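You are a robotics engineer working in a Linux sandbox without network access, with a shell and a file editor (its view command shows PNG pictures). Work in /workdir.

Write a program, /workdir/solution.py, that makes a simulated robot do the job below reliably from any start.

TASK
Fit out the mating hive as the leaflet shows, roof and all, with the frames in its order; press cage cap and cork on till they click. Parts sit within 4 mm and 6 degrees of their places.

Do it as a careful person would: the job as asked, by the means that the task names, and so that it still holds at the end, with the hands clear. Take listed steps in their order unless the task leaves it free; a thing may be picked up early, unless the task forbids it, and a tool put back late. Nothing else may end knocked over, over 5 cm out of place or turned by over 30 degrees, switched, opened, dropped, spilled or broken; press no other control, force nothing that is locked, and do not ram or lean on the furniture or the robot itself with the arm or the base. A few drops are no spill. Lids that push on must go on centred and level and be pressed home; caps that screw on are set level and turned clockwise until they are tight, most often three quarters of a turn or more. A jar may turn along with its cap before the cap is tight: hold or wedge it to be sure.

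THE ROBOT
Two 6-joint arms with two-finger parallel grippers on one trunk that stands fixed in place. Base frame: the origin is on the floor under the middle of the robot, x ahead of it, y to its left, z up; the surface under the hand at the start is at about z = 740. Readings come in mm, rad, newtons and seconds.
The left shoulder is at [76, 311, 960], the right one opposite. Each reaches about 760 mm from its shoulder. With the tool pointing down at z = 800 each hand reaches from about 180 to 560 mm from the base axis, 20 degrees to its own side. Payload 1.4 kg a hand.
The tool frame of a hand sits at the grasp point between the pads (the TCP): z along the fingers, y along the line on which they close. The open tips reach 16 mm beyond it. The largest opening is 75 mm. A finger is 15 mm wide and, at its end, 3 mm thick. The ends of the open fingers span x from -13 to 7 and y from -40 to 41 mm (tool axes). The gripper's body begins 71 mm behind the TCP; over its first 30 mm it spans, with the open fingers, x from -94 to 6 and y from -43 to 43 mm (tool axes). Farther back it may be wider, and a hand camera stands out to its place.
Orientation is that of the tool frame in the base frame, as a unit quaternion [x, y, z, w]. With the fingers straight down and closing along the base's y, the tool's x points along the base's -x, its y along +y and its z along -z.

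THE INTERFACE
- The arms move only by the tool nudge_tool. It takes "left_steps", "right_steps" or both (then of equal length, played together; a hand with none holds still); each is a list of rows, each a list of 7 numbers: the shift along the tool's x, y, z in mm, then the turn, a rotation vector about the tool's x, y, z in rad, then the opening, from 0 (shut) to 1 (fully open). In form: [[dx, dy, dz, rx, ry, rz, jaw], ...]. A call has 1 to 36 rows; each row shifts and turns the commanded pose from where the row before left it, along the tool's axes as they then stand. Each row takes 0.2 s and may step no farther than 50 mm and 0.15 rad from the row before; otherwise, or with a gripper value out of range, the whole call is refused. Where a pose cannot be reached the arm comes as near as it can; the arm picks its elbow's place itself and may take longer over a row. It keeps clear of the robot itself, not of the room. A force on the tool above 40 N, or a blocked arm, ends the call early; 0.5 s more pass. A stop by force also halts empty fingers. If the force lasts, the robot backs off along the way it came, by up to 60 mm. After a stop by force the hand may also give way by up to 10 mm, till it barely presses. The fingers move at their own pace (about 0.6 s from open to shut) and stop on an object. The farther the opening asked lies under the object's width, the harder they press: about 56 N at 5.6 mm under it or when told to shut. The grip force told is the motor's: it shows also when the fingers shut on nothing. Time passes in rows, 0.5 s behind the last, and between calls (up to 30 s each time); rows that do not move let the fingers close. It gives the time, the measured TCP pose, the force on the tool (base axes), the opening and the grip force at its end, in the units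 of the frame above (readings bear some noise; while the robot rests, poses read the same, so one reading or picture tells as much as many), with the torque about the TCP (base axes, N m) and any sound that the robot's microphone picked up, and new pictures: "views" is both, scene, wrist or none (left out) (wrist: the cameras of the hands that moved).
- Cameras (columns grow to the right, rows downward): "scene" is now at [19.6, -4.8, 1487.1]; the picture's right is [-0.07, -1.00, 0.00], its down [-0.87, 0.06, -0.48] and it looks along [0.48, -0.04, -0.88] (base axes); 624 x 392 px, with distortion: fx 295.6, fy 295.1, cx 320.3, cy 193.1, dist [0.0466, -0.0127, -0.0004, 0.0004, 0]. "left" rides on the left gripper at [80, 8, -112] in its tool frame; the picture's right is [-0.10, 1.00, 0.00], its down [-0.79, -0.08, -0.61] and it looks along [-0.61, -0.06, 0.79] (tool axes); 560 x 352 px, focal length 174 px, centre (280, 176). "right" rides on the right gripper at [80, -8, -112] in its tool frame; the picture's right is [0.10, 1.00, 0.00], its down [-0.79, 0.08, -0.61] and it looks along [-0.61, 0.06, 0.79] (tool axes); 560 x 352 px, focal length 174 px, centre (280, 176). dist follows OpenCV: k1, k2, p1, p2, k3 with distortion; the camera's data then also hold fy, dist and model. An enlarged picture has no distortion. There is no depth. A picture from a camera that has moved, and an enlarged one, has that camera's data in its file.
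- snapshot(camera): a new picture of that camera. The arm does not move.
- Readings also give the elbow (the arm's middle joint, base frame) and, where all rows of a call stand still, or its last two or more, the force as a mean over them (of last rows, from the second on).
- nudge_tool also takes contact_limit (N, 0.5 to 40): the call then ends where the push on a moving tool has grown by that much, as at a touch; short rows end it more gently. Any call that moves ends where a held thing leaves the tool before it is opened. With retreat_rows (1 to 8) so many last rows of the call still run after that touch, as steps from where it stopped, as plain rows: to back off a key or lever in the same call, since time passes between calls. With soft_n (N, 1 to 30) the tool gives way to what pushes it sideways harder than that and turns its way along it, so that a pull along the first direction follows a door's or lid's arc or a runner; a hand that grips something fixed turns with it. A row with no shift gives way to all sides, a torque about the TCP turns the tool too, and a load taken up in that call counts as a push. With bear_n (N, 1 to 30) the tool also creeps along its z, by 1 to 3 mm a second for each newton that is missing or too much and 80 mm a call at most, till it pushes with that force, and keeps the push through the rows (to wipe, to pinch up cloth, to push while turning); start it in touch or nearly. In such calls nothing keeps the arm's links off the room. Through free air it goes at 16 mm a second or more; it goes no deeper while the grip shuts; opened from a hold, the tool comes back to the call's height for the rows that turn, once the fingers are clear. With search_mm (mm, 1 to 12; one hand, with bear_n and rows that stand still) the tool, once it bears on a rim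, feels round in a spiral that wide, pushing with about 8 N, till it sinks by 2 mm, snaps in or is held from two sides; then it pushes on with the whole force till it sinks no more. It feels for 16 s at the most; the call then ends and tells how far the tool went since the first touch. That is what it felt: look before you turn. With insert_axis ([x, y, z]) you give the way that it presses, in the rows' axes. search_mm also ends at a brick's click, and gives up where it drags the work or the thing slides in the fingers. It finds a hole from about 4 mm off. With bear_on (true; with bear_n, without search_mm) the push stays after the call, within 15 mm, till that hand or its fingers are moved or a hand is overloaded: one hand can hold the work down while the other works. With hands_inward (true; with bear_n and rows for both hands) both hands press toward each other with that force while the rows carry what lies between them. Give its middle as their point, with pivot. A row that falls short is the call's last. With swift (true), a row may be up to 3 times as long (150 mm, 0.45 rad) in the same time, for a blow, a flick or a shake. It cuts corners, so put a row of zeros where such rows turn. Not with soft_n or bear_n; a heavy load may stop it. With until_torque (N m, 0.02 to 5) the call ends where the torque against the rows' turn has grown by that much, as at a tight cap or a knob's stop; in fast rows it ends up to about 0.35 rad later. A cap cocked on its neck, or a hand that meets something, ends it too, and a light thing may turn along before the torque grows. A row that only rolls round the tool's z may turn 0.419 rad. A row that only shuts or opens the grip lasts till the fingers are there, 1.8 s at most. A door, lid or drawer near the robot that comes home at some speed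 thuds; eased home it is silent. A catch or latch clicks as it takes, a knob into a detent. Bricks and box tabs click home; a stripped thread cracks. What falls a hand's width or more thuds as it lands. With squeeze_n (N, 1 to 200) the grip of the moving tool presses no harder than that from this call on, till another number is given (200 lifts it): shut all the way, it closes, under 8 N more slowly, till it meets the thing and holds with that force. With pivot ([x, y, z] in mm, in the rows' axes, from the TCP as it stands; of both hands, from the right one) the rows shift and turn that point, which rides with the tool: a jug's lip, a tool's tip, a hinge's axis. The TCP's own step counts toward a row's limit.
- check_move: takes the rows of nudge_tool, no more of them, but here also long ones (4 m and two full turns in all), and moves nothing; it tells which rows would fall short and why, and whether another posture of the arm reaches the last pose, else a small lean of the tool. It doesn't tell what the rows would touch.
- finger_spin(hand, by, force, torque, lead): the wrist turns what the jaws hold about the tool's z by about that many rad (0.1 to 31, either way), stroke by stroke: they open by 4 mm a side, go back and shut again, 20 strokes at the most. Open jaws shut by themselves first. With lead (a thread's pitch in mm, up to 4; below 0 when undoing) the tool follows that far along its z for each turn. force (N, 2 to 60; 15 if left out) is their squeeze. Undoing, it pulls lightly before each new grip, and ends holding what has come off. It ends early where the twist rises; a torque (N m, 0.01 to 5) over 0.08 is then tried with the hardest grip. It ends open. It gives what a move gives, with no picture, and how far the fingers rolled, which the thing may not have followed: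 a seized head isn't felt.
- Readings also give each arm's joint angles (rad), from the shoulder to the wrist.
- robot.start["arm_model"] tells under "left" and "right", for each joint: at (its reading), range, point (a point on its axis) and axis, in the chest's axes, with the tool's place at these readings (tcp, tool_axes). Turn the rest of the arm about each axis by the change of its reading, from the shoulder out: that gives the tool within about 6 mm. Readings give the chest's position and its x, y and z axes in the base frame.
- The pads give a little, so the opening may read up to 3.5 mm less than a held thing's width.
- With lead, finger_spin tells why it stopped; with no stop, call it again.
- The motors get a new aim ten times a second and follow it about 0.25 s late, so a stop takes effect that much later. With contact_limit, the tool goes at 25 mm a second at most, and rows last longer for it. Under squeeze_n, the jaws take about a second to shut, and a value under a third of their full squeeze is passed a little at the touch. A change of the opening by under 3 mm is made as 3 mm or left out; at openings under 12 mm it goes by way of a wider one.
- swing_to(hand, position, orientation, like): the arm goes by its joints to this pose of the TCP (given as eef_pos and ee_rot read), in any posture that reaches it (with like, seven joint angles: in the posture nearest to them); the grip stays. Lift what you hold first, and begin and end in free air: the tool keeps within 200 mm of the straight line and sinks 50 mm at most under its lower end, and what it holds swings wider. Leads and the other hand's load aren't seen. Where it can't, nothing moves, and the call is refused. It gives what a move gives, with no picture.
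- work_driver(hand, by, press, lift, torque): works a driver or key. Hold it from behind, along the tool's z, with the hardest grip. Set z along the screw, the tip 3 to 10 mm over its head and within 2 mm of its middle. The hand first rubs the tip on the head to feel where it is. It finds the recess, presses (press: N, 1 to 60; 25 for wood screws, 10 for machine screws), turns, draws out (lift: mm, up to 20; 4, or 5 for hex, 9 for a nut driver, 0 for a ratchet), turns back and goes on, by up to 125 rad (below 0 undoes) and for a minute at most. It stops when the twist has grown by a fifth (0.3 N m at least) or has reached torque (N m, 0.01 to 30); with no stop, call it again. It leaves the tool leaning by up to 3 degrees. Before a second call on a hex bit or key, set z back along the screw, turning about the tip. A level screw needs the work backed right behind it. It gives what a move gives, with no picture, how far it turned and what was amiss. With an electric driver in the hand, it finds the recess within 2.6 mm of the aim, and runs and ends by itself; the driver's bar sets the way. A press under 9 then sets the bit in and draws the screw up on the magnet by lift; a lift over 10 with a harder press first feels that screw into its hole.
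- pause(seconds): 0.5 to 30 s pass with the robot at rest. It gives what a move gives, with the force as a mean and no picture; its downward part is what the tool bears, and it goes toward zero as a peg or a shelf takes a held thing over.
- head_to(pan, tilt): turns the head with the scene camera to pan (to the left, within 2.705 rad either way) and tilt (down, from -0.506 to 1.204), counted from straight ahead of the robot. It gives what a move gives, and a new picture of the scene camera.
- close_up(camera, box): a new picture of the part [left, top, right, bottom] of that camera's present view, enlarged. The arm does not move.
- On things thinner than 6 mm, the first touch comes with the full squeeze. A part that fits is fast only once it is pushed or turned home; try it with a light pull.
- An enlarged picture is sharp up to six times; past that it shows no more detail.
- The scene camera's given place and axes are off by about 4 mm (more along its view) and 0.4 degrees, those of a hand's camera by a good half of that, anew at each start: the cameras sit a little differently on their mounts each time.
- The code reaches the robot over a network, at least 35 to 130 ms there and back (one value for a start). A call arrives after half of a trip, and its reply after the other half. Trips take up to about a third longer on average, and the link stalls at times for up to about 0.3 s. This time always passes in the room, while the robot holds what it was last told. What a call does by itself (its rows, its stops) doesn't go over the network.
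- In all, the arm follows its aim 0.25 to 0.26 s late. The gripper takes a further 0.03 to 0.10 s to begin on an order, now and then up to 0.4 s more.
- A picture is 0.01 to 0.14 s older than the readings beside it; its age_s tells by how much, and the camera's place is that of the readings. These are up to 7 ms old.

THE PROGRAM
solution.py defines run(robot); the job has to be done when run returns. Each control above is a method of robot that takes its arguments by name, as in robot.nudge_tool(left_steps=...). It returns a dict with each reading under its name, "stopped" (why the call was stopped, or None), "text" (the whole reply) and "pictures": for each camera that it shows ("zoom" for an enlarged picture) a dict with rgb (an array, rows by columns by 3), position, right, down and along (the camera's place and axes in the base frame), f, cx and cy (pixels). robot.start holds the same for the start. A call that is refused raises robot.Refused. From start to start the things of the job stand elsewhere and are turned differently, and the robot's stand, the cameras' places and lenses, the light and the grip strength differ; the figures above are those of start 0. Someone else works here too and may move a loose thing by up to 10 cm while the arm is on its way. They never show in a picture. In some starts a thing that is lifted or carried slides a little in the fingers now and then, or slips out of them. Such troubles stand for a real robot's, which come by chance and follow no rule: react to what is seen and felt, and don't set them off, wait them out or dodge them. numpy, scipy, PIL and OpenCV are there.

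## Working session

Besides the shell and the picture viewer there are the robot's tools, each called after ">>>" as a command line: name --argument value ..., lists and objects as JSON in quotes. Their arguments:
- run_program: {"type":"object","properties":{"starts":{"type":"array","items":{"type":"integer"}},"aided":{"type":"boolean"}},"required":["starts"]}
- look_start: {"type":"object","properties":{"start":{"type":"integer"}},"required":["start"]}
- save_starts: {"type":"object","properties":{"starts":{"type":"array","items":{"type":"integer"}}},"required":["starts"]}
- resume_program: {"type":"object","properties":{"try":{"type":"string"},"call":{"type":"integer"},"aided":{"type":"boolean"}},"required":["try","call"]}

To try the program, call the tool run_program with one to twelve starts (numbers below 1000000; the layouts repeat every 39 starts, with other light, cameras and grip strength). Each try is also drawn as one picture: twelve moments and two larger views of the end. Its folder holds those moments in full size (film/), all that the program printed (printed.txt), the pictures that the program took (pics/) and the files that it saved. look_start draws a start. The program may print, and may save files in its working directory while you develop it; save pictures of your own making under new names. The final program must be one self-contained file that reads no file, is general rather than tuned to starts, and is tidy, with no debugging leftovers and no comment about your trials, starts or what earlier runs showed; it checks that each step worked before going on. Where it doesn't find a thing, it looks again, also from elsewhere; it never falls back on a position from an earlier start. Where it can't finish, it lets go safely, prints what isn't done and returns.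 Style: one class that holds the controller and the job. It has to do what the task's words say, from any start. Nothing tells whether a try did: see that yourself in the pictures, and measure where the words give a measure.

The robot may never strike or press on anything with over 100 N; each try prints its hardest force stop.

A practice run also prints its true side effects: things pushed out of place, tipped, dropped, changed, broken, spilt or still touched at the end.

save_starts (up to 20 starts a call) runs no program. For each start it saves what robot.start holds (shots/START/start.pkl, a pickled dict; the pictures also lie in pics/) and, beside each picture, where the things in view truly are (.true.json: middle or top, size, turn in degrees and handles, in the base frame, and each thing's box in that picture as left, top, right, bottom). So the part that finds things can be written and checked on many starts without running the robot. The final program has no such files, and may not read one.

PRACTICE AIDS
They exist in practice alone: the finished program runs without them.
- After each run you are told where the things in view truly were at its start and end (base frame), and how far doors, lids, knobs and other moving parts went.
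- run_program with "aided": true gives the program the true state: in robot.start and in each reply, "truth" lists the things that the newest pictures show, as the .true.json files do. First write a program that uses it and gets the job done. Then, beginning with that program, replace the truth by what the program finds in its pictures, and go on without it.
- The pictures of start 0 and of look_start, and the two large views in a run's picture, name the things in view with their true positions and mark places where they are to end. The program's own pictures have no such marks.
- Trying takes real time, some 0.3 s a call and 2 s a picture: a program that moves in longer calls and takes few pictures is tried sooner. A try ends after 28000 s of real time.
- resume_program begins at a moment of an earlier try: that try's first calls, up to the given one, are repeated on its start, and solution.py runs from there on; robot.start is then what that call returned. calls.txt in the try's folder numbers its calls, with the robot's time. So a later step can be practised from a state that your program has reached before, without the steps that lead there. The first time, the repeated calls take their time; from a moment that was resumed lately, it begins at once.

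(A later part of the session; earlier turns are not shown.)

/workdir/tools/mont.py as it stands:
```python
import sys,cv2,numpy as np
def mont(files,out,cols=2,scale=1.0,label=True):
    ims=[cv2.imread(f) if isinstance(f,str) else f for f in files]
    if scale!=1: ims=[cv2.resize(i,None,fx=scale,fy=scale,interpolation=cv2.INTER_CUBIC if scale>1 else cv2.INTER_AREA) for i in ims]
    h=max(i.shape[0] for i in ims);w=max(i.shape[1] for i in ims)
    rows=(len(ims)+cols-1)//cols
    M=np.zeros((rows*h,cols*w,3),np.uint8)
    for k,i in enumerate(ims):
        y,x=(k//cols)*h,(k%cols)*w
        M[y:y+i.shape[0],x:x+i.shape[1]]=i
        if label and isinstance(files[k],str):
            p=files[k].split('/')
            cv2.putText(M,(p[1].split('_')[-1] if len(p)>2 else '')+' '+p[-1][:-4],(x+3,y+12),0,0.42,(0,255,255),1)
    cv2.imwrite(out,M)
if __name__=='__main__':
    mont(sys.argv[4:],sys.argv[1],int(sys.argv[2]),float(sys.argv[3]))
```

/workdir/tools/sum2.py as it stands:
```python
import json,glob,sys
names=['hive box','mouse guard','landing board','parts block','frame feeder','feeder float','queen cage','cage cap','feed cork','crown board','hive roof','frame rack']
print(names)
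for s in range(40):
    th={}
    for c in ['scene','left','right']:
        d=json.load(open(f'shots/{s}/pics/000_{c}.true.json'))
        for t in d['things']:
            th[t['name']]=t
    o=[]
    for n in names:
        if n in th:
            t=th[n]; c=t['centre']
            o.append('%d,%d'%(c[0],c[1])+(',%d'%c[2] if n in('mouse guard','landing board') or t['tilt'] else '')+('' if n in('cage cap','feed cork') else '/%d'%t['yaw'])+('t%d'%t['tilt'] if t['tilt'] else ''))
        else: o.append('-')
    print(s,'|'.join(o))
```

```bash
cd /workdir && ls runs/016_start0 && cut -c1-260 runs/016_start0/log.txt
```

```text
calls.txt
data.pkl
film
film.png
log.txt
pics
printed.txt
solution.py
4|7   look l [ 6.5  8.5  5.   3.9  1.4 -4.4]  box 0.55/170 foun 0.73/144 broo 0.54/257 seco 0.66/109 hone 0.56/170 feed 0.73/100 rack 0.52/143 part 0.72/61 
       
5|7   look l [ 0.4 -0.3  0.  -0.1 -0.1  0.3]  box 0.57/164 foun 0.73/146 broo 0.55/259 seco 0.66/109 hone 0.60/169 feed 0.75/99 rack 0.52/139 part 0.75/61 
       
8|16   look r [ 9.  -7.5  0.3 -2.2  1.8  2.6]  box 0.55/152 broo 0.52/176 feed 0.72/153 crow 0.73/38 roof 0.80/291 cap 0.74/21 cork 0.72/43 rack 0.50/114 
       
9|16   look r [ 0.7  0.4  0.1  0.  -0.1 -0.1]  box 0.58/145 broo 0.53/183 feed 0.72/154 crow 0.74/37 roof 0.80/289 cap 0.71/22 cork 0.68/43 rack 0.55/116 
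       
9|16 STEP foundation frame plan 0.3s
9|16 TAKE foundation frame left cost 3.0 open [np.float64(34.0), np.float64(28.0)] tool [-0.  -4.1 96.1] z [ 4.  -0.5 -9.1]
12|24   look l [-1.2 -4.6 -0.4 -0.2  0.7 -0.2]  box 0.50/124 land 0.10/5 foun 0.67/180 broo 0.58/203 seco 0.50/228 hone 0.44/218 feed 0.71/55 rack 0.51/302 part 0.53/28 
       foundation frame err[0.2 0.9 0. ] tilt 0/0 rel[-0.6  0.9 -0.5]
13|26   settle 1.0 -> 1.0 in 0
14|28   settle 1.6 -> 1.6 in 0
16|32   opening 18.0
18|37   look l [ 1.9  0.9  0.9  0.5  0.  -0.3] grip[-2.6 -1.7  1.3 -0.3 -0.2  0. ] box 0.65/114 land 0.56/114 foun 0.49/134 broo 0.63/148 seco 0.64/125 hone 0.60/123 floa 0.80/2 roof 0.69/185 rack 0.57/73 part 0.84/73 
       foundation frame err[ 0.7 -0.7 -0.8] tilt 0/0 rel[-0.2 -1.1 -1.3] TRUE in box [-83.5   4.7 157.4] yaw 1 ; box err[0.8 0.4 0.5] tilt 0/0
21|43   settle 3.1 -> 1.9 in 2
22|43   look l [ 0.7  0.7 -0.4 -0.   0.3  0.2] grip[ 1.5  0.1 -1.1 -0.1  0.5 -0.3] box 0.57/189 land 0.51/90 foun 0.54/91 broo 0.58/184 seco 0.77/38 hone 0.56/96 roof 0.71/37 rack 0.64/65 part 0.73/67 
       foundation frame err[-0.7 -0.2  0.7] tilt 1/1 rel[-1.4 -0.1  0.2] TRUE in box [-83.1  -0.3  51.5] yaw 0
25|46   settle 3.6 -> 0.7 in 3
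30|52   look l [-0.  -0.1 -0.3 -0.   0.1 -0. ]  box 0.60/219 land 0.54/80 foun 0.62/122 broo 0.58/229 seco 0.66/85 hone 0.59/139 roof 0.63/123 rack 0.65/84 part 0.76/59 
       foundation frame err[-2.2 -1.4  2.9] tilt 0/1 rel[-3.1 -0.8  2.4] TRUE in box [-80.9   1.4  37.5] yaw 0
30|52   RESULT [-2.5 -0.3  2.8 -0.5  0.8  0. ]
30|52 STEP brood frame plan 0.3s
30|52 TAKE brood frame left cost 3.0 open [np.float64(34.0), np.float64(28.0)] tool [-0.  -5.9 95.1] z [ 5.8 -0.8 -8.1]
32|56   look l [-3.  -2.  -3.  -0.1  0.4 -0. ]  box 0.49/142 foun 0.33/108 broo 0.65/171 seco 0.55/249 hone 0.47/230 feed 0.70/64 cap 0.67/3 rack 0.46/213 part 0.41/29 
       brood frame err[0.5 0.6 0. ] tilt 0/0 rel[-0.5  0.5 -0.5]
35|60   settle 4.4 -> 1.3 in 2
39|65   settle 1.7 -> 0.8 in 3
41|69   opening 18.4
43|74   look l [ 0.3  1.2  1.1  0.2 -0.1 -0.3] grip[ 0.7 -2.3 -0.9 -0.6  0.4 -0.4] box 0.62/107 land 0.64/97 foun 0.47/172 broo 0.50/133 seco 0.77/35 hone 0.59/81 floa 0.00/0 roof 0.69/163 rack 0.55/47 part 0.77/98 
       brood frame err[1.1 0.4 0.6] tilt 1/1 rel[0.3 0.6 0.1] TRUE in box [-43.8  -0.1 152.4] yaw 0 ; box err[ 0.8 -0.3  0.5] tilt 0/0
44|77   settle 1.8 -> 1.8 in 0
45|77   look l [-0.5 -0.   0.3 -0.   0.1  0.1] grip[ 0.6  0.9 -1.  -0.3  0.3  0.3] box 0.63/185 land 0.44/27 foun 0.44/150 broo 0.55/99 seco 0.70/8 hone 0.61/77 roof 0.61/42 rack 0.57/28 part 0.73/104 
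       brood frame err[-1.3 -0.   0.1] tilt 0/1 rel[-2.   0.7 -0.4] TRUE in box [-45.9  -0.9  58.5] yaw -1
48|80   settle 3.1 -> 0.8 in 3
53|86   look l [ 0.1 -0.  -1.5  0.1 -0.  -0.1]  box 0.64/176 land 0.49/46 foun 0.46/88 broo 0.58/91 seco 0.72/40 hone 0.54/148 roof 0.63/102 rack 0.60/49 part 0.72/82 
       brood frame err[-1.9 -1.4  1.5] tilt 0/1 rel[-2.4 -0.3  1. ] TRUE in box [-44.8  -0.   37.5] yaw 0
53|86   RESULT [-2.7 -1.4  1.5 -0.9  0.4  0. ]
53|86 STEP second brood frame plan 0.1s
53|86 TAKE second brood frame left cost 3.0 open [np.float64(45.0), np.float64(28.0)] tool [-0.  -7.4 93.7] z [ 7.4 -1.  -6.7]
55|92   look l [ 2.2 -2.3 -3.2 -0.6  0.2 -0.4]  box 0.54/38 land 0.27/33 foun 0.16/17 broo 0.51/5 seco 0.61/162 hone 0.41/243 feed 0.83/16 rack 0.49/256 part 0.49/38 
       second brood frame err[1.4 2.4 0. ] tilt 0/0 rel[ 1.1  3.8 -0.5]
59|96   settle 2.7 -> 0.9 in 3
60|98   settle 1.1 -> 1.1 in 0
62|103   opening 18.4
64|109   look l [ 0.3  0.5  0.2  0.2 -0.1 -0.2] grip[-1.8 -1.  -0.  -0.8  0.1 -0.6] box 0.61/118 land 0.72/55 foun 0.59/91 broo 0.58/101 seco 0.55/124 hone 0.88/24 floa 0.00/0 roof 0.66/120 rack 0.75/9 part 0.87/90 
       second brood frame err[ 1.2 -0.6  2. ] tilt 1/1 rel[0.4 0.2 1.5] TRUE in box [-10.7  -1.2 153.4] yaw 0 ; box err[ 0.8 -0.8  0.5] tilt 0/0
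65|112   settle 1.7 -> 1.7 in 0
66|112   look l [-0.4  1.2  0.4 -0.1 -0.   0.1] grip[-0.2  0.8 -0.8 -0.1  0.   0.3] box 0.58/174 land 0.00/0 foun 0.55/85 broo 0.50/85 seco 0.55/72 hone 0.68/12 roof 0.15/10 rack 0.57/4 part 0.00/0 
       second brood frame err[-1.5  0.6  0.8] tilt 0/1 rel[-2.4  2.2  0.3] TRUE in box [-9.6 -0.3 55.5] yaw -2
68|114   settle 3.0 -> 0.8 in 2
73|120   look l [ 0.8 -0.7 -2.1  0.1 -0.1 -0. ]  box 0.62/146 land 0.00/0 foun 0.57/87 broo 0.51/93 seco 0.55/78 hone 0.58/68 roof 0.50/116 rack 0.58/17 part 0.68/38 
       second brood frame err[-0.3 -0.3  0.8] tilt 3/3 rel[-0.9  1.3  0.3] TRUE in box [-4.   4.  47.5] yaw -1
73|120   RESULT [ 6.5 -3.7 10.9  0.6 -3.2  0.1]
73|120 STEP honey frame plan 0.3s
73|120 no plan
73|120 STEP feeder plan 0.4s
73|120 TAKE feeder right cost 2.4 open [np.float64(29.5), np.float64(29.5)] tool [-21.2  -0.6  82.8] z [-0.1  5.9 -8.1]
76|134   look r [ 3.1 -5.8  1.2 -1.  -0.   0.1]  box 0.77/24 land 0.41/21 guar 0.84/30 hone 0.52/266 feed 0.79/156 rack 0.55/202 part 0.66/64 
       feeder err[-1.3  0.5  0. ] tilt 0/0 rel[-1.5  1.3 -0.5]
78|137   settle 2.5 -> 1.2 in 1
82|142   settle 2.3 -> 2.5 in 3
84|145   opening 2.9
86|153   look r [-0.9  2.9 -0.4  0.2 -0.1  0.6] grip[-0.6  2.6  0.1 -0.5 -0.1  0.8] box 0.66/63 land 0.00/0 foun 0.66/147 broo 0.69/144 seco 0.49/216 hone 0.56/75 feed 0.74/125 floa 0.00/0 roof 0.67/121 rack 0.43/36 
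       feeder err[-0.2 -2.7 -0.1] tilt 1/1 rel[-1.2 -1.5 -0.6] TRUE in box [ 68.   -0.8 142.5] yaw 0 ; box err[ 1.  -1.2  0.5] tilt 0/0
88|157   settle 3.4 -> 1.4 in 1
89|157   look r [ 0.8  0.5  2.9  0.2 -0.   0. ] grip[-1.4  0.2  0.3  0.2 -0.5  0.2] box 0.57/137 land 0.00/0 foun 0.67/104 broo 0.54/103 seco 0.43/186 hone 0.67/7 feed 0.76/101 roof 0.58/118 rack 0.64/1 
       feeder err[ 0.1 -1.1  1.1] tilt 1/1 rel[-0.5 -0.1  0.6] TRUE in box [74.5  3.5 59.5] yaw -1
91|159   settle 3.1 -> 0.7 in 2
96|165   look r [ 1.9 -1.8 -1.7 -0.  -0.3 -0.5]  box 0.66/150 foun 0.61/123 broo 0.60/102 seco 0.45/159 hone 0.71/40 feed 0.86/80 floa 0.00/0 roof 0.67/181 rack 0.58/35 
       feeder err[-1.  -0.8  1. ] tilt 0/1 rel[-1.3 -0.3  0.5] TRUE in box [74.2  0.5 37.5] yaw 0
96|165   RESULT [-1.4  1.   1.1  0.4  0.5  0. ]
96|165 STEP float plan 0.5s
96|165 no plan
96|165 STEP crown board plan 0.2s
96|165 TAKE crown board right cost 6.9 open [np.float64(37.0), np.float64(26.0)] tool [-20.9   0.   27.1] z [-0.3  4.1 -9.1]
98|172   look r [ 2.7  2.7  3.5  0.1 -0.2  0.2]  crow 0.50/170 roof 0.32/258 cap 0.34/29 
       crown board err[-4.4 -3.1  0. ] tilt 0/0 rel[-4.7 -2.6 -0.5]
99|174   settle 0.9 -> 0.9 in 0
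100|176   settle 1.5 -> 1.5 in 0
102|178   opening 11.5
104|185   look r [ 0.2  0.8 -2.7 -0.5  0.1 -0.1] grip[-6.1  1.9  0.5 -0.6  0.2 -0.1] box 0.00/0 land 0.72/51 foun 0.00/0 broo 0.00/0 seco 0.31/46 feed 0.00/0 floa 0.00/0 crow 0.56/157 cage 0.69/37 rack 0.61/12 
       crown board err[-0.6 -1.3 -3.8] tilt 2/1 rel[-1.2  4.  -4.3] TRUE in box [  9.    3.5 154.5] yaw -1 ; box err[ 0.6 -5.3  0.5] tilt 0/0
108|190   settle 4.0 -> 2.0 in 3
109|190   look r [ 0.   0.9 -0.8 -0.3 -0.1 -0.1] grip[ 0.2  0.4  0.1 -0.2  0.1 -0. ] box 0.00/0 land 0.75/58 foun 0.00/0 broo 0.00/0 seco 0.11/26 feed 0.00/0 crow 0.57/161 cage 0.64/50 rack 0.51/15 
       crown board err[-0.5 -1.1 -4.3] tilt 0/1 rel[-1.3  4.4 -4.8] TRUE in box [  3.8   2.1 145.5] yaw 0
115|196   settle 2.2 -> 2.1 in 6
120|202   look r [-1.4  1.  -1.1 -0.1  0.7  0.2]  box 0.22/2 land 0.73/80 foun 0.00/0 broo 0.53/9 seco 0.00/0 feed 0.00/0 crow 0.59/180 cage 0.67/68 rack 0.52/24 
       crown board err[ 1.1 -1.3 -3. ] tilt 3/3 rel[ 0.2  3.4 -3.5] TRUE in box [  3.7   1.1 141.5] yaw 0
120|202   RESULT [ 2.5  0.1  3.   0.9 -2.8  0.3]
120|202 STEP cage plan 0.4s
120|202 no plan
120|202 STEP cork plan 0.7s
120|202 TAKE cork right cost 4.6 open [np.float64(61.6), np.float64(50.6)] tool [-3.8 -6.6 28.5] z [ 4.   4.3 -8.1]
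122|209   look r [ 0.3 -0.7 -0.6 -0.3  0.2 -0.5]  box 0.41/72 foun 0.00/0 broo 0.00/0 seco 0.00/0 feed 0.00/0 crow 0.01/19 roof 0.59/40 cap 0.62/52 cork 0.54/67 
       cork err[-1.5 -2.8  0. ] tilt 0/0 rel[-1.9  0.5 -0.5]
123|211   settle 1.2 -> 1.2 in 0
124|213   settle 1.3 -> 1.3 in 0
126|216   opening 33.8
128|223   look r [ 0.7  1.8  0.8  0.2 -0.4  0.6] grip[-1.   1.5  2.5 -0.4 -1.3 -0. ] box 0.00/0 land 0.00/0 foun 0.00/0 broo 0.00/0 seco 0.00/0 feed 0.17/4 crow 0.47/240 cage 0.00/0 roof 0.68/206 cork 0.19/77 
       cork err[-3.5 -3.2 -3. ] tilt 2/4 rel[-4.   0.4 -3.5] TRUE in box [ 72.7  46.  187.5] yaw 17 ; crown board err[ 0.4 -4.5 -3. ] tilt 3/3 rel[-0.1 -0.9 -3.5] TRUE in box [  3.7   1.1 141.5] yaw 0
129|225   settle 0.9 -> 0.9 in 0
130|225   look r [ 1.4 -1.5 -0.3 -0.1 -0.1 -0. ] grip[-0.3 -0.1  0.7  0.3 -0.1 -0.3] box 0.00/0 land 0.00/0 foun 0.00/0 broo 0.23/6 seco 0.00/0 feed 0.00/0 crow 0.39/244 roof 0.64/179 cork 0.26/59 
       cork err[-2.7 -4.5 -3.7] tilt 2/3 rel[-2.8 -1.2 -4.2] TRUE in box [ 82.1  48.9 152.5] yaw 16
134|229   settle 3.8 -> 0.9 in 4
139|235   look r [ 0.6 -0.6 -0.9  0.2  0.2 -0.4]  box 0.00/0 land 0.00/0 foun 0.00/0 broo 0.46/8 seco 0.00/0 feed 0.00/0 crow 0.50/255 cork 0.72/42 rack 0.00/0 
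       cork err[ 1.4 -3.6 -4.7] tilt 3/6 rel[ 1.  -0.6 -5.2] TRUE in box [ 78.2  41.3 141.5] yaw 20
139|235   RESULT [-0.8 -0.2  2.2 -0.  -3.5 -0.3]
139|235 STEP cap plan 0.4s
139|235 no plan
139|235 STEP roof plan 0.1s
139|235 TAKE roof right cost 2.1 open [np.float64(43.0), np.float64(43.0)] tool [-11.3   0.   63.5] z [ 7.1 -5.  -5. ]
141|240   look r [ 2.7  3.3  4.7  0.6 -0.8  0.4]  roof 0.48/216 
       roof err[-0.1 -6.1  0. ] tilt 0/0 rel[-0.5 -3.1 -0.5]
142|242   settle 1.6 -> 1.6 in 0
144|245   settle 4.0 -> 1.0 in 1
146|248   opening 17.6
149|259   look r [ 0.  0.  0. -0.  0. -0.] grip[ 1.5  1.3  3.5  0.2 -1.2  0.6] box 0.00/0 land 0.00/0 foun 0.00/0 broo 0.00/0 seco 0.00/0 feed 0.00/0 crow 0.00/0 roof 0.55/71 cork 0.00/0 rack 0.00/0 
       roof err[-0.1 -2.7 -1.6] tilt 1/2 rel[-0.5  0.3 -2.1] TRUE in box [ 11.3  -2.9 174.5] yaw -180 ; crown board err[-0.8 -2.3 -3. ] tilt 3/3 rel[-1.2  0.7 -3.5] TRUE in box [  4.8   2.  141.5] yaw 1
153|264   settle 4.7 -> 3.0 in 3
154|264   look r [ 0.  0.  0. -0.  0. -0.] grip[-0.3  0.2  0.6 -0.1 -0.  -0.1] box 0.00/0 land 0.00/0 foun 0.00/0 broo 0.00/0 seco 0.00/0 feed 0.00/0 crow 0.00/0 roof 0.58/72 rack 0.00/0 
       roof err[ 0.3 -2.8  0.7] tilt 3/3 rel[-0.1  0.2  0.2] TRUE in box [  6.4  -1.3 170.5] yaw -179
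160|270   settle 2.4 -> 1.5 in 6
165|278   look r [ 0.3  0.5  1.4  0.  -0.2  0. ]  box 0.00/0 foun 0.00/0 broo 0.00/0 seco 0.00/0 feed 0.00/0 crow 0.00/0 cage 0.00/0 roof 0.46/192 cork 0.00/0 
       roof err[-0.3 -3.6 -2.7] tilt 3/3 rel[-0.7 -0.6 -3.2] TRUE in box [  5.5  -1.1 134.5] yaw -179
165|278   RESULT [-2.2 -1.6  4.3  1.2  0.2 -0.1]
165|278 real 347
```

```bash
cd /workdir && cat tools/data.py && python3 tools/sum2.py
```

```text
import sys; sys.path[:0]=['/workdir/dev','/workdir/tools']
import pickle,glob,json,time,os
import hive
from hive import *
from mont import mont
np.set_printoptions(precision=2,suppress=True,linewidth=170)
KIND={'hive box':'box','mouse guard':'guard','frame feeder':'feeder','feeder float':'float','queen cage':'cage','cage cap':'cap','feed cork':'cork','hive roof':'roof','frame rack':'rack'}
def true_body(t):
    k=KIND.get(t['name'],t['name'])
    if k not in SHAPES: return None
    S=SHAPES[k]; R=spin(Z,t['yaw']*DEG)@spin(X,t['tilt']*DEG if k=='guard' else 0)
    at=pose(t['centre'])@R@pose(-S.middle)
    if k=='leaflet': return body(k,pose(np.r_[t['centre'][:2],740])@spin(Z,t['yaw']*DEG)@pose([0,-96.5,0],[-26.8*DEG,0,0]))
    if t['tilt']==0: at[2,3]=t['foot_top_z'][0]
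    elif k=='guard' and t['tilt']==60: at[2,3]-=carry(at,S.hull)[:,2].min()-740
    return body(k,at)
def true_bodies(lists):
    out=[]
    for L in lists:
        for t in L or []:
            b=true_body(t)
            if b is None: continue
            if any(o.kind==b.kind and (b.kind!='brood frame' or np.linalg.norm(o.at[:3,3]-b.at[:3,3])<15) for o in out): continue
            if any(o.kind==b.kind for o in out): b.name+=' 2'
            out.append(b)
    return out
def shots_truth(s): return [json.load(open(f))['things'] for f in glob.glob(f'/workdir/shots/{s%39}/pics/*.true.json')]
def load_pic(f):
    p={k:(np.array(v) if isinstance(v,list) else v) for k,v in json.load(open(f[:-4]+'.json')).items()}; p['rgb']=cv2.imread(f)[...,::-1].copy(); return p
SETS={int(d.split('start')[1]):d for d in sorted(glob.glob('/workdir/runs/010_*')+glob.glob('/workdir/runs/013_*'))}
def load(s):
    d=SETS[s]; f=d+'/data.pkl'; D=pickle.load(open(f,'rb')) if os.path.exists(f) else dict(wrist=[],scene=dict(truth=[]))
    D['mosaic']=stitch([load_pic(d+'/pics/%03d_zoom.png'%k) for k in range(4,10)])
    D['bodies']=true_bodies([D['scene']['truth']]+shots_truth(s)+[w[2]['truth'] for w in D['wrist']]+[D.get('leaf',{}).get('truth')])
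    return D
def read(r,h):
    return pose(r[h+'_eef_pos'],Rotation.from_quat(r[h+'_ee_rot']).as_rotvec())
def diff(A,B): return np.r_[B[:3,3]-A[:3,3],turn_of(B@inverse(A))/DEG]
def draw(v,bodies,wanted=None,k=1,col=(255,255,0),crop=None):
    im=cv2.resize(v.image[...,::-1].clip(0,255).astype(np.uint8),None,fx=k,fy=k,interpolation=cv2.INTER_CUBIC)
    if not bodies: return im
    px=(outline(v,bodies,wanted or bodies,300).pixels+0.5)*k-0.5
    for u in px.round().astype(int): im[u[1]:u[1]+1,u[0]:u[0]+1]=col
    if crop and len(px):
        lo=np.maximum(px.min(0)-crop,0).astype(int); hi=(px.max(0)+crop).astype(int); im=im[lo[1]:hi[1],lo[0]:hi[0]]
    return im
FLAT=lambda b,s=3,a=1.5:freedoms(pose(b.at[:3,3]),[s,s,0,0,0,a*DEG])
def fitted_views(s,D=None):
    D=D or load(s); HF=pickle.load(open('/workdir/dev/headfit.pkl','rb')); WF=pickle.load(open('/workdir/dev/wristfit.pkl','rb'))
    B=[body(k,at,n) for k,n,at in HF[s][1]]; V=[view_of(D['mosaic'],HF[s][0])]; V[0].cam='scene'
    for (h,T,r),w in zip(D['wrist'],WF[s] if s!=12 else []):
        V.append(view_of(r['pictures'][h],w[3],carry_balls(w[2],hand_balls(h,75))+[0,0,0,3])); V[-1].cam=h
    for v in V: v.table=balance(v,TABLE_TONE)
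    return B,V
def rays_of(v,px): return unit(np.c_[(px-v.centre)/v.f,np.ones(len(px))])@v.at[:3,:3].T

def layout(s):
    B=true_bodies(shots_truth(s)) if s not in SETS else load(s)['bodies']
    W={b.name.replace('brood frame 2','second brood frame'):b for b in B}
    for n,b in W.items(): b.name=n
    return W
def layouts():
    f='/workdir/dev/layouts.pkl'
    if not os.path.exists(f): pickle.dump([{n:(b.kind,b.at) for n,b in layout(s).items()} for s in range(39)],open(f,'wb'))
    return [{n:body(k,at,n) for n,(k,at) in L.items()} for L in pickle.load(open(f,'rb'))]
['hive box', 'mouse guard', 'landing board', 'parts block', 'frame feeder', 'feeder float', 'queen cage', 'cage cap', 'feed cork', 'crown board', 'hive roof', 'frame rack']
0 496,12/-83|760,351,745/-179t60|617,245,753/170|600,360/-90|321,204/1|642,-65/1|659,61/108|436,-223|345,-88|378,-388/-86|653,-393/-35|451,307/-97
1 578,-44/-88|-|-|-|539,201/-89|434,-20/6|796,139/23|380,52|442,-187|479,-369/-89|708,-384/-97|538,286/-89
2 469,-38/-89|-|561,196,753/-91|600,310/-90|363,173/-95|319,37/6|749,131/101|-|329,-109|380,-362/-91|619,-341/93|370,258/-95
3 470,-21/-21|459,441,745/-176t60|550,191,753/42|500,360/-90|430,514/-85|240,89/17|648,346/92|261,-38|254,-89|302,-318/-93|506,-317/-93|292,297/-88
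4 609,-92/59|770,388,745/135t60|694,152,753/-119|-|393,58/-166|564,154/167|626,450/6|409,-150|407,-84|437,-410/-96|709,-425/17|440,276/-87
5 577,-67/95|541,258,745/106t60|680,192,753/66|-|403,-87/178|338,42/4|575,355/96|506,-274|332,-210|450,-450/-66|701,-433/-98|410,253/-87
6 528,-114/-92|739,1,745/-24t60|691,130,753/179|-|490,113/-97|367,-66/10|364,136/154|-|469,-290|436,-484/-93|655,-423/-85|500,198/-97
7 550,-111/-16|785,297,745/144t60|669,138,753/-76|600,260/-90|458,112/-83|373,-12/-3|657,343/-131|484,-289|319,-197|387,-471/-83|608,-424/-92|448,196/-83
8 501,-165/-83|689,296,745/-48t60|674,-7,753/-3|600,210/-90|348,-109/-8|645,-132/168|506,370/101|349,-294|318,-220|429,-467/-93|624,-458/-89|440,151/-86
9 409,9/-100|516,478,760/-114t29|477,230,753/93|461,443/-88|315,299/-86|236,149/128|589,183/51|605,-154|236,-18|304,-292/-88|555,-331/-7|309,383/-86
10 383,-87/-94|428,351,745/104t60|566,-30,753/-21|500,260/-90|289,101/-85|224,-114/21|269,356/-85|-|256,-261|301,-442/-75|583,-481/-148|282,186/-85
11 393,-4/-87|567,98,745/-167t60|559,-82,753/-85|500,360/-90|319,222/-97|238,76/-162|197,303/-66|235,-97|221,-163|273,-326/-91|498,-320/-83|329,307/-97
12 543,-74/-98|757,136,745/-129t60|616,123,753/-161|600,260/-90|422,129/-79|330,-148/-5|-|396,-121|386,-251|395,-452/-88|616,-367/-84|406,212/-79
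13 441,-139/-89|533,321,745/85t60|645,-6,753/-58|600,210/-90|405,86/-93|307,-281/170|684,184/-144|395,-334|307,-56|377,-499/-85|589,-441/-93|409,171/-93
14 476,-210/-9|647,226,745/-43t60|568,31,753/29|550,210/-90|378,79/-94|275,-83/-117|370,-36/63|505,-372|468,-34|354,-468/-85|559,-552/-92|383,164/-94
15 365,-79/-3|750,344,745/137t60|595,25,753/-17|550,360/-90|435,102/-70|287,92/19|622,133/-140|-|641,-77|360,-324/-93|596,-360/2|363,337/-68
16 568,-132/-93|651,102,745/-51t60|761,62,753/104|-|518,68/-89|421,-74/-20|733,-81/-25|497,-314|437,-300|477,-472/-94|686,-485/-85|517,153/-89
17 464,-40/95|470,436,745/-144t60|658,148,753/169|600,310/-90|656,-5/164|301,140/176|556,146/174|348,-208|325,-2|380,-377/-92|609,-350/-95|433,240/-83
18 588,-62/-95|730,394,745/-97t60|634,175,753/55|-|445,162/-93|439,-129/-165|329,378/-154|344,66|389,-19|390,-391/-80|618,-367/-89|450,247/-93
19 508,60/166|495,257,745/-76t60|660,238,753/-12|550,410/-90|329,295/-86|276,116/45|447,399/-45|317,-124|330,-53|308,-360/-88|520,-292/-100|323,380/-86
20 436,50/-90|428,572,745/158t60|545,288,753/-9|550,410/-90|370,265/-88|295,87/-1|530,500/41|363,-111|258,177|325,-298/-91|546,-264/-99|367,350/-88
21 608,-37/166|667,252,745/-83t60|696,138,753/2|-|457,489/-103|408,26/7|580,506/63|416,-203|418,-129|425,-360/-94|640,-336/-95|431,255/-93
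22 489,-10/-86|665,462,745/43t60|578,219,753/-44|600,360/-90|424,250/-83|323,-14/91|415,502/-86|380,-207|-|381,-372/-92|594,-324/-93|414,335/-83
23 463,30/-15|688,463,745/157t60|473,256,753/86|500,410/-90|306,283/-99|263,84/39|595,373/-131|299,-26|348,-190|259,-369/-90|559,-309/173|318,368/-99
24 443,-44/-98|391,479,745/175t60|581,183,753/-131|550,310/-90|370,163/-94|600,-37/15|728,283/-160|305,54|277,-159|356,-385/87|566,-340/-98|375,248/-94
25 490,-87/171|378,441,745/-103t60|549,201,753/177|550,310/-90|447,67/94|321,55/1|618,98/-110|319,-34|286,-157|342,-368/-87|547,-353/-86|370,250/-90
26 450,-59/-94|627,197,745/-2t60|631,-66,753/-120|-|376,157/-84|301,-95/-6|689,303/-175|331,-251|590,51|321,-422/-90|544,-338/-91|367,241/-84
27 627,30/-174|639,472,745/91t60|706,215,753/-5|-|418,215/-91|407,80/-29|554,220/162|442,-40|362,-210|465,-389/-86|667,-228/-90|420,300/-91
28 620,-50/156|798,279,745/7t60|673,192,753/-163|-|443,193/-98|406,68/8|584,363/163|435,-59|411,-164|448,-417/-76|675,-324/-89|455,277/-98
29 434,-48/-90|-|582,79,753/94|550,310/-90|368,153/-103|278,-96/151|297,412/-44|-|332,-273|320,-463/93|534,-331/-82|387,236/-103
30 543,36/16|720,292,745/118t60|612,228,753/-81|-|445,257/-76|370,-146/-78|704,369/151|378,-67|342,-2|390,-355/-89|633,-265/-91|424,340/-76
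31 386,-28/-91|634,291,745/-84t60|555,140,753/-99|500,310/-90|541,-24/-160|253,-38/0|468,163/-140|316,-186|267,-221|278,-402/-90|513,-322/-90|307,286/-84
32 342,-104/177|410,421,745/108t60|472,98,753/40|500,310/-90|273,190/-90|564,-176/-145|651,209/148|488,-236|362,93|296,-359/-89|579,-446/20|273,275/-90
33 445,-66/-165|620,257,745/-151t60|564,159,753/-164|525,283/-89|344,203/-74|239,15/86|607,369/121|255,-193|237,-59|271,-410/-90|498,-377/-92|320,285/-74
34 451,-108/-90|643,315,745/156t60|533,109,753/100|551,316/-106|359,134/-93|329,-86/-2|251,95/18|282,-156|298,15|334,-437/-95|566,-414/-91|363,219/-93
35 424,59/-95|674,452,745/-147t60|581,279,753/-144|550,410/-90|397,290/-87|280,-7/-4|597,115/-147|-|368,-128|352,-403/-99|574,-273/-93|392,375/-87
36 487,-81/-87|700,215,745/-126t60|657,-27,753/163|600,260/-90|483,414/-113|342,-68/-10|638,138/12|-|338,-187|374,-400/-87|624,-398/-86|419,192/-95
37 514,-51/174|464,136,745/174t60|560,224,753/-94|550,360/-90|334,483/-102|305,59/113|572,106/-137|307,141|303,-37|335,-310/-91|555,-358/103|370,300/-90
38 485,-100/-90|561,137,745/155t60|680,33,753/-1|600,260/-90|420,113/-89|325,-46/-89|300,46/37|-|335,-187|380,-383/-86|652,-521/26|419,198/-89
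39 496,12/-83|760,351,745/-179t60|617,245,753/170|600,360/-90|321,204/1|642,-65/1|659,61/108|436,-223|345,-88|378,-388/-86|653,-393/-35|451,307/-97
```

```bash
cd /workdir && for s in 9 20; do echo "=== $s"; grep -E "STEP|TAKE|RESULT|TROUBLE|no plan|!|TRUE in box" runs/016_start$s/log.txt | sed 's/np.float64//g' | cut -c1-190; done
```

```text
=== 9
9|16 STEP foundation frame plan 0.3s
9|16 TAKE foundation frame left cost 2.9 open [(34.0), (28.0)] tool [-0.  -4.1 96.1] z [ 4.1  0.3 -9.1]
       foundation frame err[ 2.3  0.7 -0.5] tilt 0/0 rel[ 2.   0.2 -1. ] TRUE in box [-81.9  -0.7 155.4] yaw 0 ; box err[0.3 0.5 0.5] tilt 0/0
       foundation frame err[1.7 0.2 0.1] tilt 0/0 rel[ 1.4  0.  -0.4] TRUE in box [-81.1   0.5  57.5] yaw 0
       foundation frame err[ 5.  -0.1  7.2] tilt 2/4 rel[ 4.8 -0.4  6.7] TRUE in box [-77.2   1.2  40.5] yaw -3
29|53   RESULT [ 8.5 -4.3 10.3 -0.9 -4.3 -2.3]
29|53 STEP brood frame plan 0.3s
29|53 TAKE brood frame left cost 5.6 open [(34.0), (28.0)] tool [-0.  -2.7 99.7] z [ 2.1  0.1 -9.8]
       brood frame err[ 2.6  1.3 -0.1] tilt 0/0 rel[ 2.3  1.  -0.6] TRUE in box [-45.2  -1.3 153.4] yaw 0 ; box err[0.3 0.3 0.5] tilt 0/0
       brood frame err[ 1.2  1.  -0.4] tilt 6/6 rel[ 0.8  0.4 -0.9] TRUE in box [-42.5   0.2  60.5] yaw 0
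       brood frame err[-4.   1.8  5.1] tilt 0/2 rel[-4.5  1.4  4.6] TRUE in box [-45.6   0.7  37.5] yaw 0
51|87   RESULT [-5.   2.4  5.1  0.8  1.3 -0.1]
51|87 STEP second brood frame plan 0.1s
51|87 TAKE second brood frame left cost 2.9 open [(45.0), (28.0)] tool [-0.  -4.1 96.1] z [ 4.1  0.3 -9.1]
       second brood frame err[ 1.7 -0.4  0.2] tilt 0/0 rel[ 1.7 -0.7 -0.3] TRUE in box [ -9.7  -1.1 153.4] yaw 0 ; box err[-0.   0.3  0.5] tilt 0/0
       second brood frame err[26.2 -1.9 -2.1] tilt 30/6 rel[26.1 -2.1 -2.6] TRUE in box [-9.8  4.9 88.5] yaw 1
       second brood frame err[28.6 -1.8 -0.4] tilt 30/8 rel[20.7 -2.3 -0.9] TRUE in box [-9.8  6.1 88.5] yaw 1
77|129   RESULT [32.1 -6.1 50.9 -3.3 -6.8  0.7]
77|129 STEP honey frame plan 0.2s
77|129 no plan
77|129 STEP feeder plan 0.3s
77|129 TAKE feeder left cost 4.3 open [(29.5), (29.5)] tool [-21.2  -4.1  91.1] z [ 4.1  0.3 -9.1]
       feeder err[0.9 0.6 1. ] tilt 1/1 rel[-1.   0.2  0.5] TRUE in box [ 75.4   5.4 151.5] yaw -1 ; box err[1.9 0.4 0.5] tilt 0/0
       feeder err[0.3 1.1 2.1] tilt 0/0 rel[-1.4  0.9  1.6] TRUE in box [76.7  3.6 54.5] yaw 0
       feeder err[0.8 0.2 0.7] tilt 3/3 rel[-0.9 -0.4  0.2] TRUE in box [79.5  5.1 47.5] yaw 0
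96|163   RESULT [ 5.8 -6.2 10.8 -0.7 -3.2  0.3]
96|163 STEP float plan 0.7s
96|163 no plan
96|163 STEP crown board plan 0.2s
96|163 TAKE crown board right cost 5.6 open [(37.0), (37.0)] tool [29.1  0.  27.1] z [-0.2  4.1 -9.1]
       crown board err[-1.3  2.7 -3.1] tilt 2/2 rel[-2.9  3.4 -3.6] TRUE in box [ -1.1   2.4 154.5] yaw 1 ; box err[ 1.6 -0.7  0.5] tilt 0/0
       crown board err[-0.3  1.  -7.1] tilt 2/2 rel[-1.7  1.7 -7.6] TRUE in box [ -0.4   4.5 151.5] yaw 0
       crown board err[ 0.3 -0.4 -3.8] tilt 6/5 rel[-0.8 -0.1 -4.3] TRUE in box [  0.6   4.7 149.5] yaw 0
121|209   RESULT [ 4.4 -0.2 10.3  4.4 -2.5  0.1]
121|209 STEP cage plan 0.4s
121|209 no plan
121|209 STEP cork plan 0.5s
121|209 no plan
121|209 STEP cap plan 0.1s
121|209 no plan
121|209 STEP roof plan 0.1s
121|209 TAKE roof right cost 1.6 open [(43.0), (32.0)] tool [-4.1  0.  66.1] z [ 4.  -0.5 -9.1]
       roof err[-1.8  5.2  0.2] tilt 4/4 rel[-2.9  5.5 -0.3] TRUE in box [ 13.   15.8 179.5] yaw 179 ; crown board err[ 0.3 -1.4 -4.8] tilt 4/5 rel[-0.8 -1.1 -5.3] TRUE in box [ -0.4   4.5 1
       roof err[-3.1  5.  -0.1] tilt 5/5 rel[-4.1  5.3 -0.6] TRUE in box [ 11.1   8.4 179.5] yaw -180
       roof err[ 2.6 10.3 14.9] tilt 15/8 rel[ 1.6 10.6 14.4] TRUE in box [ 17.5   0.3 157.5] yaw 179
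144|251   RESULT [-3.7 -3.3 37.9  2.4 -1.1 -0.5]
=== 20
9|17 STEP foundation frame plan 0.3s
9|17 TAKE foundation frame left cost 2.9 open [(34.0), (28.0)] tool [-0.  -4.1 96.1] z [ 4.1  0.1 -9.1]
       foundation frame err[0.2 0.8 0.1] tilt 1/1 rel[ 0.6  0.7 -0.4] TRUE in box [-85.    1.5 156.4] yaw -1 ; box err[-0.4  0.2  0.5] tilt 0/0
       foundation frame err[-0.3  1.1  0.6] tilt 0/1 rel[0.4 1.3 0.1] TRUE in box [-81.   -0.5  57.5] yaw 0
       foundation frame err[-1.5  0.1  2. ] tilt 0/1 rel[-1.2  0.5  1.5] TRUE in box [-80.    0.5  37.5] yaw 0
31|56   RESULT [-1.3  0.4  2.   0.1  0.9 -0.3]
31|56 STEP brood frame plan 0.2s
31|56 TAKE brood frame left cost 2.9 open [(34.0), (28.0)] tool [-0.  -4.1 96.1] z [ 4.1  0.1 -9.1]
       brood frame err[ 1.4 -0.3 -0.3] tilt 1/0 rel[ 1.4 -0.1 -0.8] TRUE in box [-46.   -2.5 151.4] yaw 0 ; box err[ 0.  -0.2  0.5] tilt 0/0
       brood frame err[-0.1  0.4  1.7] tilt 1/1 rel[-0.   0.8  1.2] TRUE in box [-45.   -4.5  53.5] yaw 0
       brood frame err[-2.1  1.1  2.2] tilt 0/1 rel[-2.1  1.4  1.7] TRUE in box [-45.   -0.5  37.5] yaw 0
50|87   RESULT [-3.2  1.4  2.1  0.1  0.7  0.1]
50|87 STEP second brood frame plan 0.1s
50|87 TAKE second brood frame left cost 2.9 open [(45.0), (34.0)] tool [-0.  -4.1 96.1] z [ 4.1  0.1 -9.1]
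       second brood frame err[ 1.4  0.9 -0.5] tilt 1/1 rel[ 1.3  1.  -1. ] TRUE in box [-11.    4.5 157.4] yaw 0 ; box err[ 0.1 -0.1  0.5] tilt 0/0
       second brood frame err[ 20.   3. -10.] tilt 27/2 rel[ 18.9   2.6 -10.5] TRUE in box [-11.    7.5  89.5] yaw 0
       second brood frame err[25.9 -1.8 -8.9] tilt 30/5 rel[  0.7 -16.2  -9.4] TRUE in box [-9.8  4.7 89.5] yaw -2
78|131   RESULT [  7.9 -19.3  43.2  -3.7  -3.3  -0.5]
78|131 STEP honey frame plan 0.3s
78|131 no plan
78|131 STEP feeder plan 0.3s
78|131 TAKE feeder left cost 2.8 open [(29.5), (18.5)] tool [-21.2  -2.4  87.5] z [ 4.1  0.2 -9.1]
       feeder err[-0.3 -0.4 -1.6] tilt 0/1 rel[-22.1 -16.2  -2.1] TRUE in box [ 62.5  26.4 155.5] yaw -1 ; box err[21.8 15.8  0.5] tilt 0/0
92|159    ! nudge_tool stopped in row 2 (left hand): the force on the tool passed its limit at 41 N (the readings are from after the stop); the commanded pose is now the measured one ['stops
93|160    ! swing_to None ['stops so far: 1, the hardest at 41 N']
93|160   TROUBLE the left arm was stopped: stopped in row 2 (left hand): the force on the tool passed its limit at 41 N (the readings are from after the stop); the commanded pose is now the 
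94|161    ! swing_to None ['stops so far: 1, the hardest at 41 N']
95|162    ! nudge_tool None ['stops so far: 1, the hardest at 41 N']
96|164    ! nudge_tool None ['stops so far: 1, the hardest at 41 N']
96|164 STEP float plan 0.6s
96|164 TAKE float right cost 5.6 open [(37.4), (20.4)] tool [-0.  -4.1 87.1] z [ 0.   4.1 -9.1]
97|170    ! nudge_tool None ['stops so far: 1, the hardest at 41 N']
98|177    ! nudge_tool None ['stops so far: 1, the hardest at 41 N']
       float err[-1.3  2.6  0. ] tilt 0/0 rel[-23.6 -13.   -0.5] TRUE in box [ -53.  -118.6    0.5] yaw 88
100|179    ! nudge_tool None ['stops so far: 1, the hardest at 41 N']
101|180    ! nudge_tool None ['stops so far: 1, the hardest at 41 N']
102|182    ! nudge_tool None ['stops so far: 1, the hardest at 41 N']
103|183    ! nudge_tool None ['stops so far: 1, the hardest at 41 N']
104|184    ! nudge_tool None ['stops so far: 1, the hardest at 41 N']
105|185    ! nudge_tool None ['stops so far: 1, the hardest at 41 N']
106|186    ! nudge_tool None ['stops so far: 1, the hardest at 41 N']
107|188    ! nudge_tool None ['stops so far: 1, the hardest at 41 N']
108|196    ! nudge_tool None ['stops so far: 1, the hardest at 41 N']
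       float err[-0.7 -0.5  1.1] tilt 9/10 rel[-23.2 -16.1   0.6] TRUE in box [ 51.7  35.6 223.5] yaw 3 ; feeder err[52.1  8.2 24.6] tilt 32/11 rel[29.6 -7.4 24.1] TRUE in box [62.2  5.4 91.
110|198    ! nudge_tool None ['stops so far: 1, the hardest at 41 N']
111|199    ! nudge_tool None ['stops so far: 1, the hardest at 41 N']
112|200    ! nudge_tool None ['stops so far: 1, the hardest at 41 N']
113|201    ! nudge_tool None ['stops so far: 1, the hardest at 41 N']
       float err[ 0.4 -1.1  1.4] tilt 9/9 rel[-21.7 -16.8   0.9] TRUE in box [ 53.8  38.6 209.5] yaw 1
115|202    ! nudge_tool None ['stops so far: 1, the hardest at 41 N']
116|204    ! nudge_tool None ['stops so far: 1, the hardest at 41 N']
117|205    ! nudge_tool None ['stops so far: 1, the hardest at 41 N']
118|206    ! nudge_tool None ['stops so far: 1, the hardest at 41 N']
119|207    ! nudge_tool None ['stops so far: 1, the hardest at 41 N']
120|208    ! nudge_tool None ['stops so far: 1, the hardest at 41 N']
121|216    ! nudge_tool None ['stops so far: 1, the hardest at 41 N']
122|217    ! swing_to None ['stops so far: 1, the hardest at 41 N']
123|218    ! nudge_tool None ['stops so far: 1, the hardest at 41 N']
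124|220    ! nudge_tool None ['stops so far: 1, the hardest at 41 N']
125|220   RESULT [45.1 10.  41.5  4.1 -8.9 -1.5]
125|220 STEP crown board plan 0.3s
125|220 TAKE crown board left cost 4.2 open [(37.0), (37.0)] tool [-32.4   0.   24.7] z [-0.1 -7.4 -6.7]
126|226    ! nudge_tool None ['stops so far: 1, the hardest at 41 N']
127|235    ! nudge_tool None ['stops so far: 1, the hardest at 41 N']
128|236    ! nudge_tool None ['stops so far: 1, the hardest at 41 N']
130|238    ! nudge_tool None ['stops so far: 1, the hardest at 41 N']
131|239    ! nudge_tool None ['stops so far: 1, the hardest at 41 N']
132|242    ! nudge_tool None ['stops so far: 1, the hardest at 41 N']
133|243    ! nudge_tool None ['stops so far: 1, the hardest at 41 N']
134|244    ! nudge_tool None ['stops so far: 1, the hardest at 41 N']
135|246    ! nudge_tool None ['stops so far: 1, the hardest at 41 N']
135|246   TROUBLE the left arm finds no way
136|250    ! swing_to None ['stops so far: 1, the hardest at 41 N']
137|251    ! nudge_tool None ['stops so far: 1, the hardest at 41 N']
138|254    ! nudge_tool None ['stops so far: 1, the hardest at 41 N']
138|254 STEP cage plan 0.4s
138|254 no plan
138|254 STEP cork plan 0.4s
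138|254 TAKE cork right cost 8.3 open [(61.6), (44.6)] tool [-0.  -5.3 29.9] z [ 0.4  4.  -9.1]
139|263    ! nudge_tool None ['stops so far: 1, the hardest at 41 N']
140|267    ! nudge_tool None ['stops so far: 1, the hardest at 41 N']
141|275    ! nudge_tool None ['stops so far: 1, the hardest at 41 N']
143|277    ! nudge_tool None ['stops so far: 1, the hardest at 41 N']
144|278    ! nudge_tool None ['stops so far: 1, the hardest at 41 N']
145|279    ! nudge_tool None ['stops so far: 1, the hardest at 41 N']
146|281    ! nudge_tool None ['stops so far: 1, the hardest at 41 N']
147|282    ! nudge_tool None ['stops so far: 1, the hardest at 41 N']
148|283    ! nudge_tool None ['stops so far: 1, the hardest at 41 N']
149|284    ! nudge_tool None ['stops so far: 1, the hardest at 41 N']
150|286    ! nudge_tool None ['stops so far: 1, the hardest at 41 N']
151|294    ! nudge_tool None ['stops so far: 1, the hardest at 41 N']
153|297    ! nudge_tool None ['stops so far: 1, the hardest at 41 N']
155|298    ! nudge_tool None ['stops so far: 1, the hardest at 41 N']
156|299    ! nudge_tool None ['stops so far: 1, the hardest at 41 N']
157|302    ! nudge_tool None ['stops so far: 1, the hardest at 41 N']
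158|302    ! swing_to None ['stops so far: 1, the hardest at 41 N']
159|304    ! nudge_tool None ['stops so far: 1, the hardest at 41 N']
160|306    ! nudge_tool None ['stops so far: 1, the hardest at 41 N']
161|306   RESULT [-4.   0.5  3.3 -1.2 -1.3  0.4]
161|306 STEP cap plan 0.3s
161|306 TAKE cap left cost 6.9 open [(34.0), (45.0)] tool [-5.1 -1.4 19.9] z [ 4.   0.5 -9.1]
162|310    ! nudge_tool None ['stops so far: 1, the hardest at 41 N']
163|318    ! nudge_tool None ['stops so far: 1, the hardest at 41 N']
164|320    ! nudge_tool None ['stops so far: 1, the hardest at 41 N']
       cap err[-4.8  4.7  0. ] tilt 0/0 rel[-24.1  -8.2  -0.5] TRUE in box [149.1 -56.1   0.5] yaw 81
166|322    ! nudge_tool None ['stops so far: 1, the hardest at 41 N']
167|323    ! nudge_tool None ['stops so far: 1, the hardest at 41 N']
168|325    ! nudge_tool None ['stops so far: 1, the hardest at 41 N']
169|326    ! nudge_tool None ['stops so far: 1, the hardest at 41 N']
170|327    ! nudge_tool None ['stops so far: 1, the hardest at 41 N']
171|328    ! nudge_tool None ['stops so far: 1, the hardest at 41 N']
172|330    ! nudge_tool None ['stops so far: 1, the hardest at 41 N']
173|331    ! nudge_tool None ['stops so far: 1, the hardest at 41 N']
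174|338    ! nudge_tool stopped in row 7 (left hand): the held thing left the tool; the commanded pose is now the measured one ['heard: thud', 'stops so far: 1, the hardest at 41 N', 'stoppe
175|339    ! swing_to None ['stops so far: 1, the hardest at 41 N']
175|339   TROUBLE the left arm was stopped: stopped in row 7 (left hand): the held thing left the tool; the commanded pose is now the measured one
176|340    ! swing_to None ['stops so far: 1, the hardest at 41 N']
177|342    ! nudge_tool None ['stops so far: 1, the hardest at 41 N']
178|344    ! nudge_tool None ['stops so far: 1, the hardest at 41 N']
178|344 STEP roof plan 0.1s
178|344 TAKE roof right cost 1.5 open [(43.0), (43.0)] tool [ 2.1 -0.  66.8] z [ 0.3  2.1 -9.8]
179|351    ! nudge_tool None ['stops so far: 1, the hardest at 41 N']
180|356    ! nudge_tool None ['stops so far: 1, the hardest at 41 N']
182|358    ! nudge_tool None ['stops so far: 1, the hardest at 41 N']
183|359    ! nudge_tool None ['stops so far: 1, the hardest at 41 N']
184|360    ! nudge_tool None ['stops so far: 1, the hardest at 41 N']
185|361    ! nudge_tool None ['stops so far: 1, the hardest at 41 N']
186|362    ! nudge_tool None ['stops so far: 1, the hardest at 41 N']
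187|363    ! nudge_tool None ['stops so far: 1, the hardest at 41 N']
188|365    ! nudge_tool None ['stops so far: 1, the hardest at 41 N']
189|366    ! nudge_tool None ['stops so far: 1, the hardest at 41 N']
190|368    ! nudge_tool None ['stops so far: 1, the hardest at 41 N']
191|369    ! nudge_tool None ['stops so far: 1, the hardest at 41 N']
192|370    ! nudge_tool None ['stops so far: 1, the hardest at 41 N']
193|372    ! nudge_tool None ['stops so far: 1, the hardest at 41 N']
194|383    ! nudge_tool None ['stops so far: 1, the hardest at 41 N']
195|386    ! nudge_tool None ['stops so far: 1, the hardest at 41 N']
197|388    ! nudge_tool None ['stops so far: 1, the hardest at 41 N']
198|389    ! nudge_tool None ['stops so far: 1, the hardest at 41 N']
199|390    ! nudge_tool None ['stops so far: 1, the hardest at 41 N']
201|391    ! nudge_tool None ['stops so far: 1, the hardest at 41 N']
202|392    ! nudge_tool None ['stops so far: 1, the hardest at 41 N']
203|394    ! nudge_tool None ['stops so far: 1, the hardest at 41 N']
204|394    ! nudge_tool None ['stops so far: 1, the hardest at 41 N']
205|396    ! nudge_tool None ['stops so far: 1, the hardest at 41 N']
206|397    ! nudge_tool None ['stops so far: 1, the hardest at 41 N']
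207|400    ! nudge_tool None ['stops so far: 1, the hardest at 41 N']
208|402    ! swing_to None ['stops so far: 1, the hardest at 41 N']
209|404    ! nudge_tool None ['stops so far: 1, the hardest at 41 N']
210|406    ! nudge_tool None ['stops so far: 1, the hardest at 41 N']
211|406   RESULT [ 2.8  1.2 40.1 -1.5 -0.9  0.3]
```

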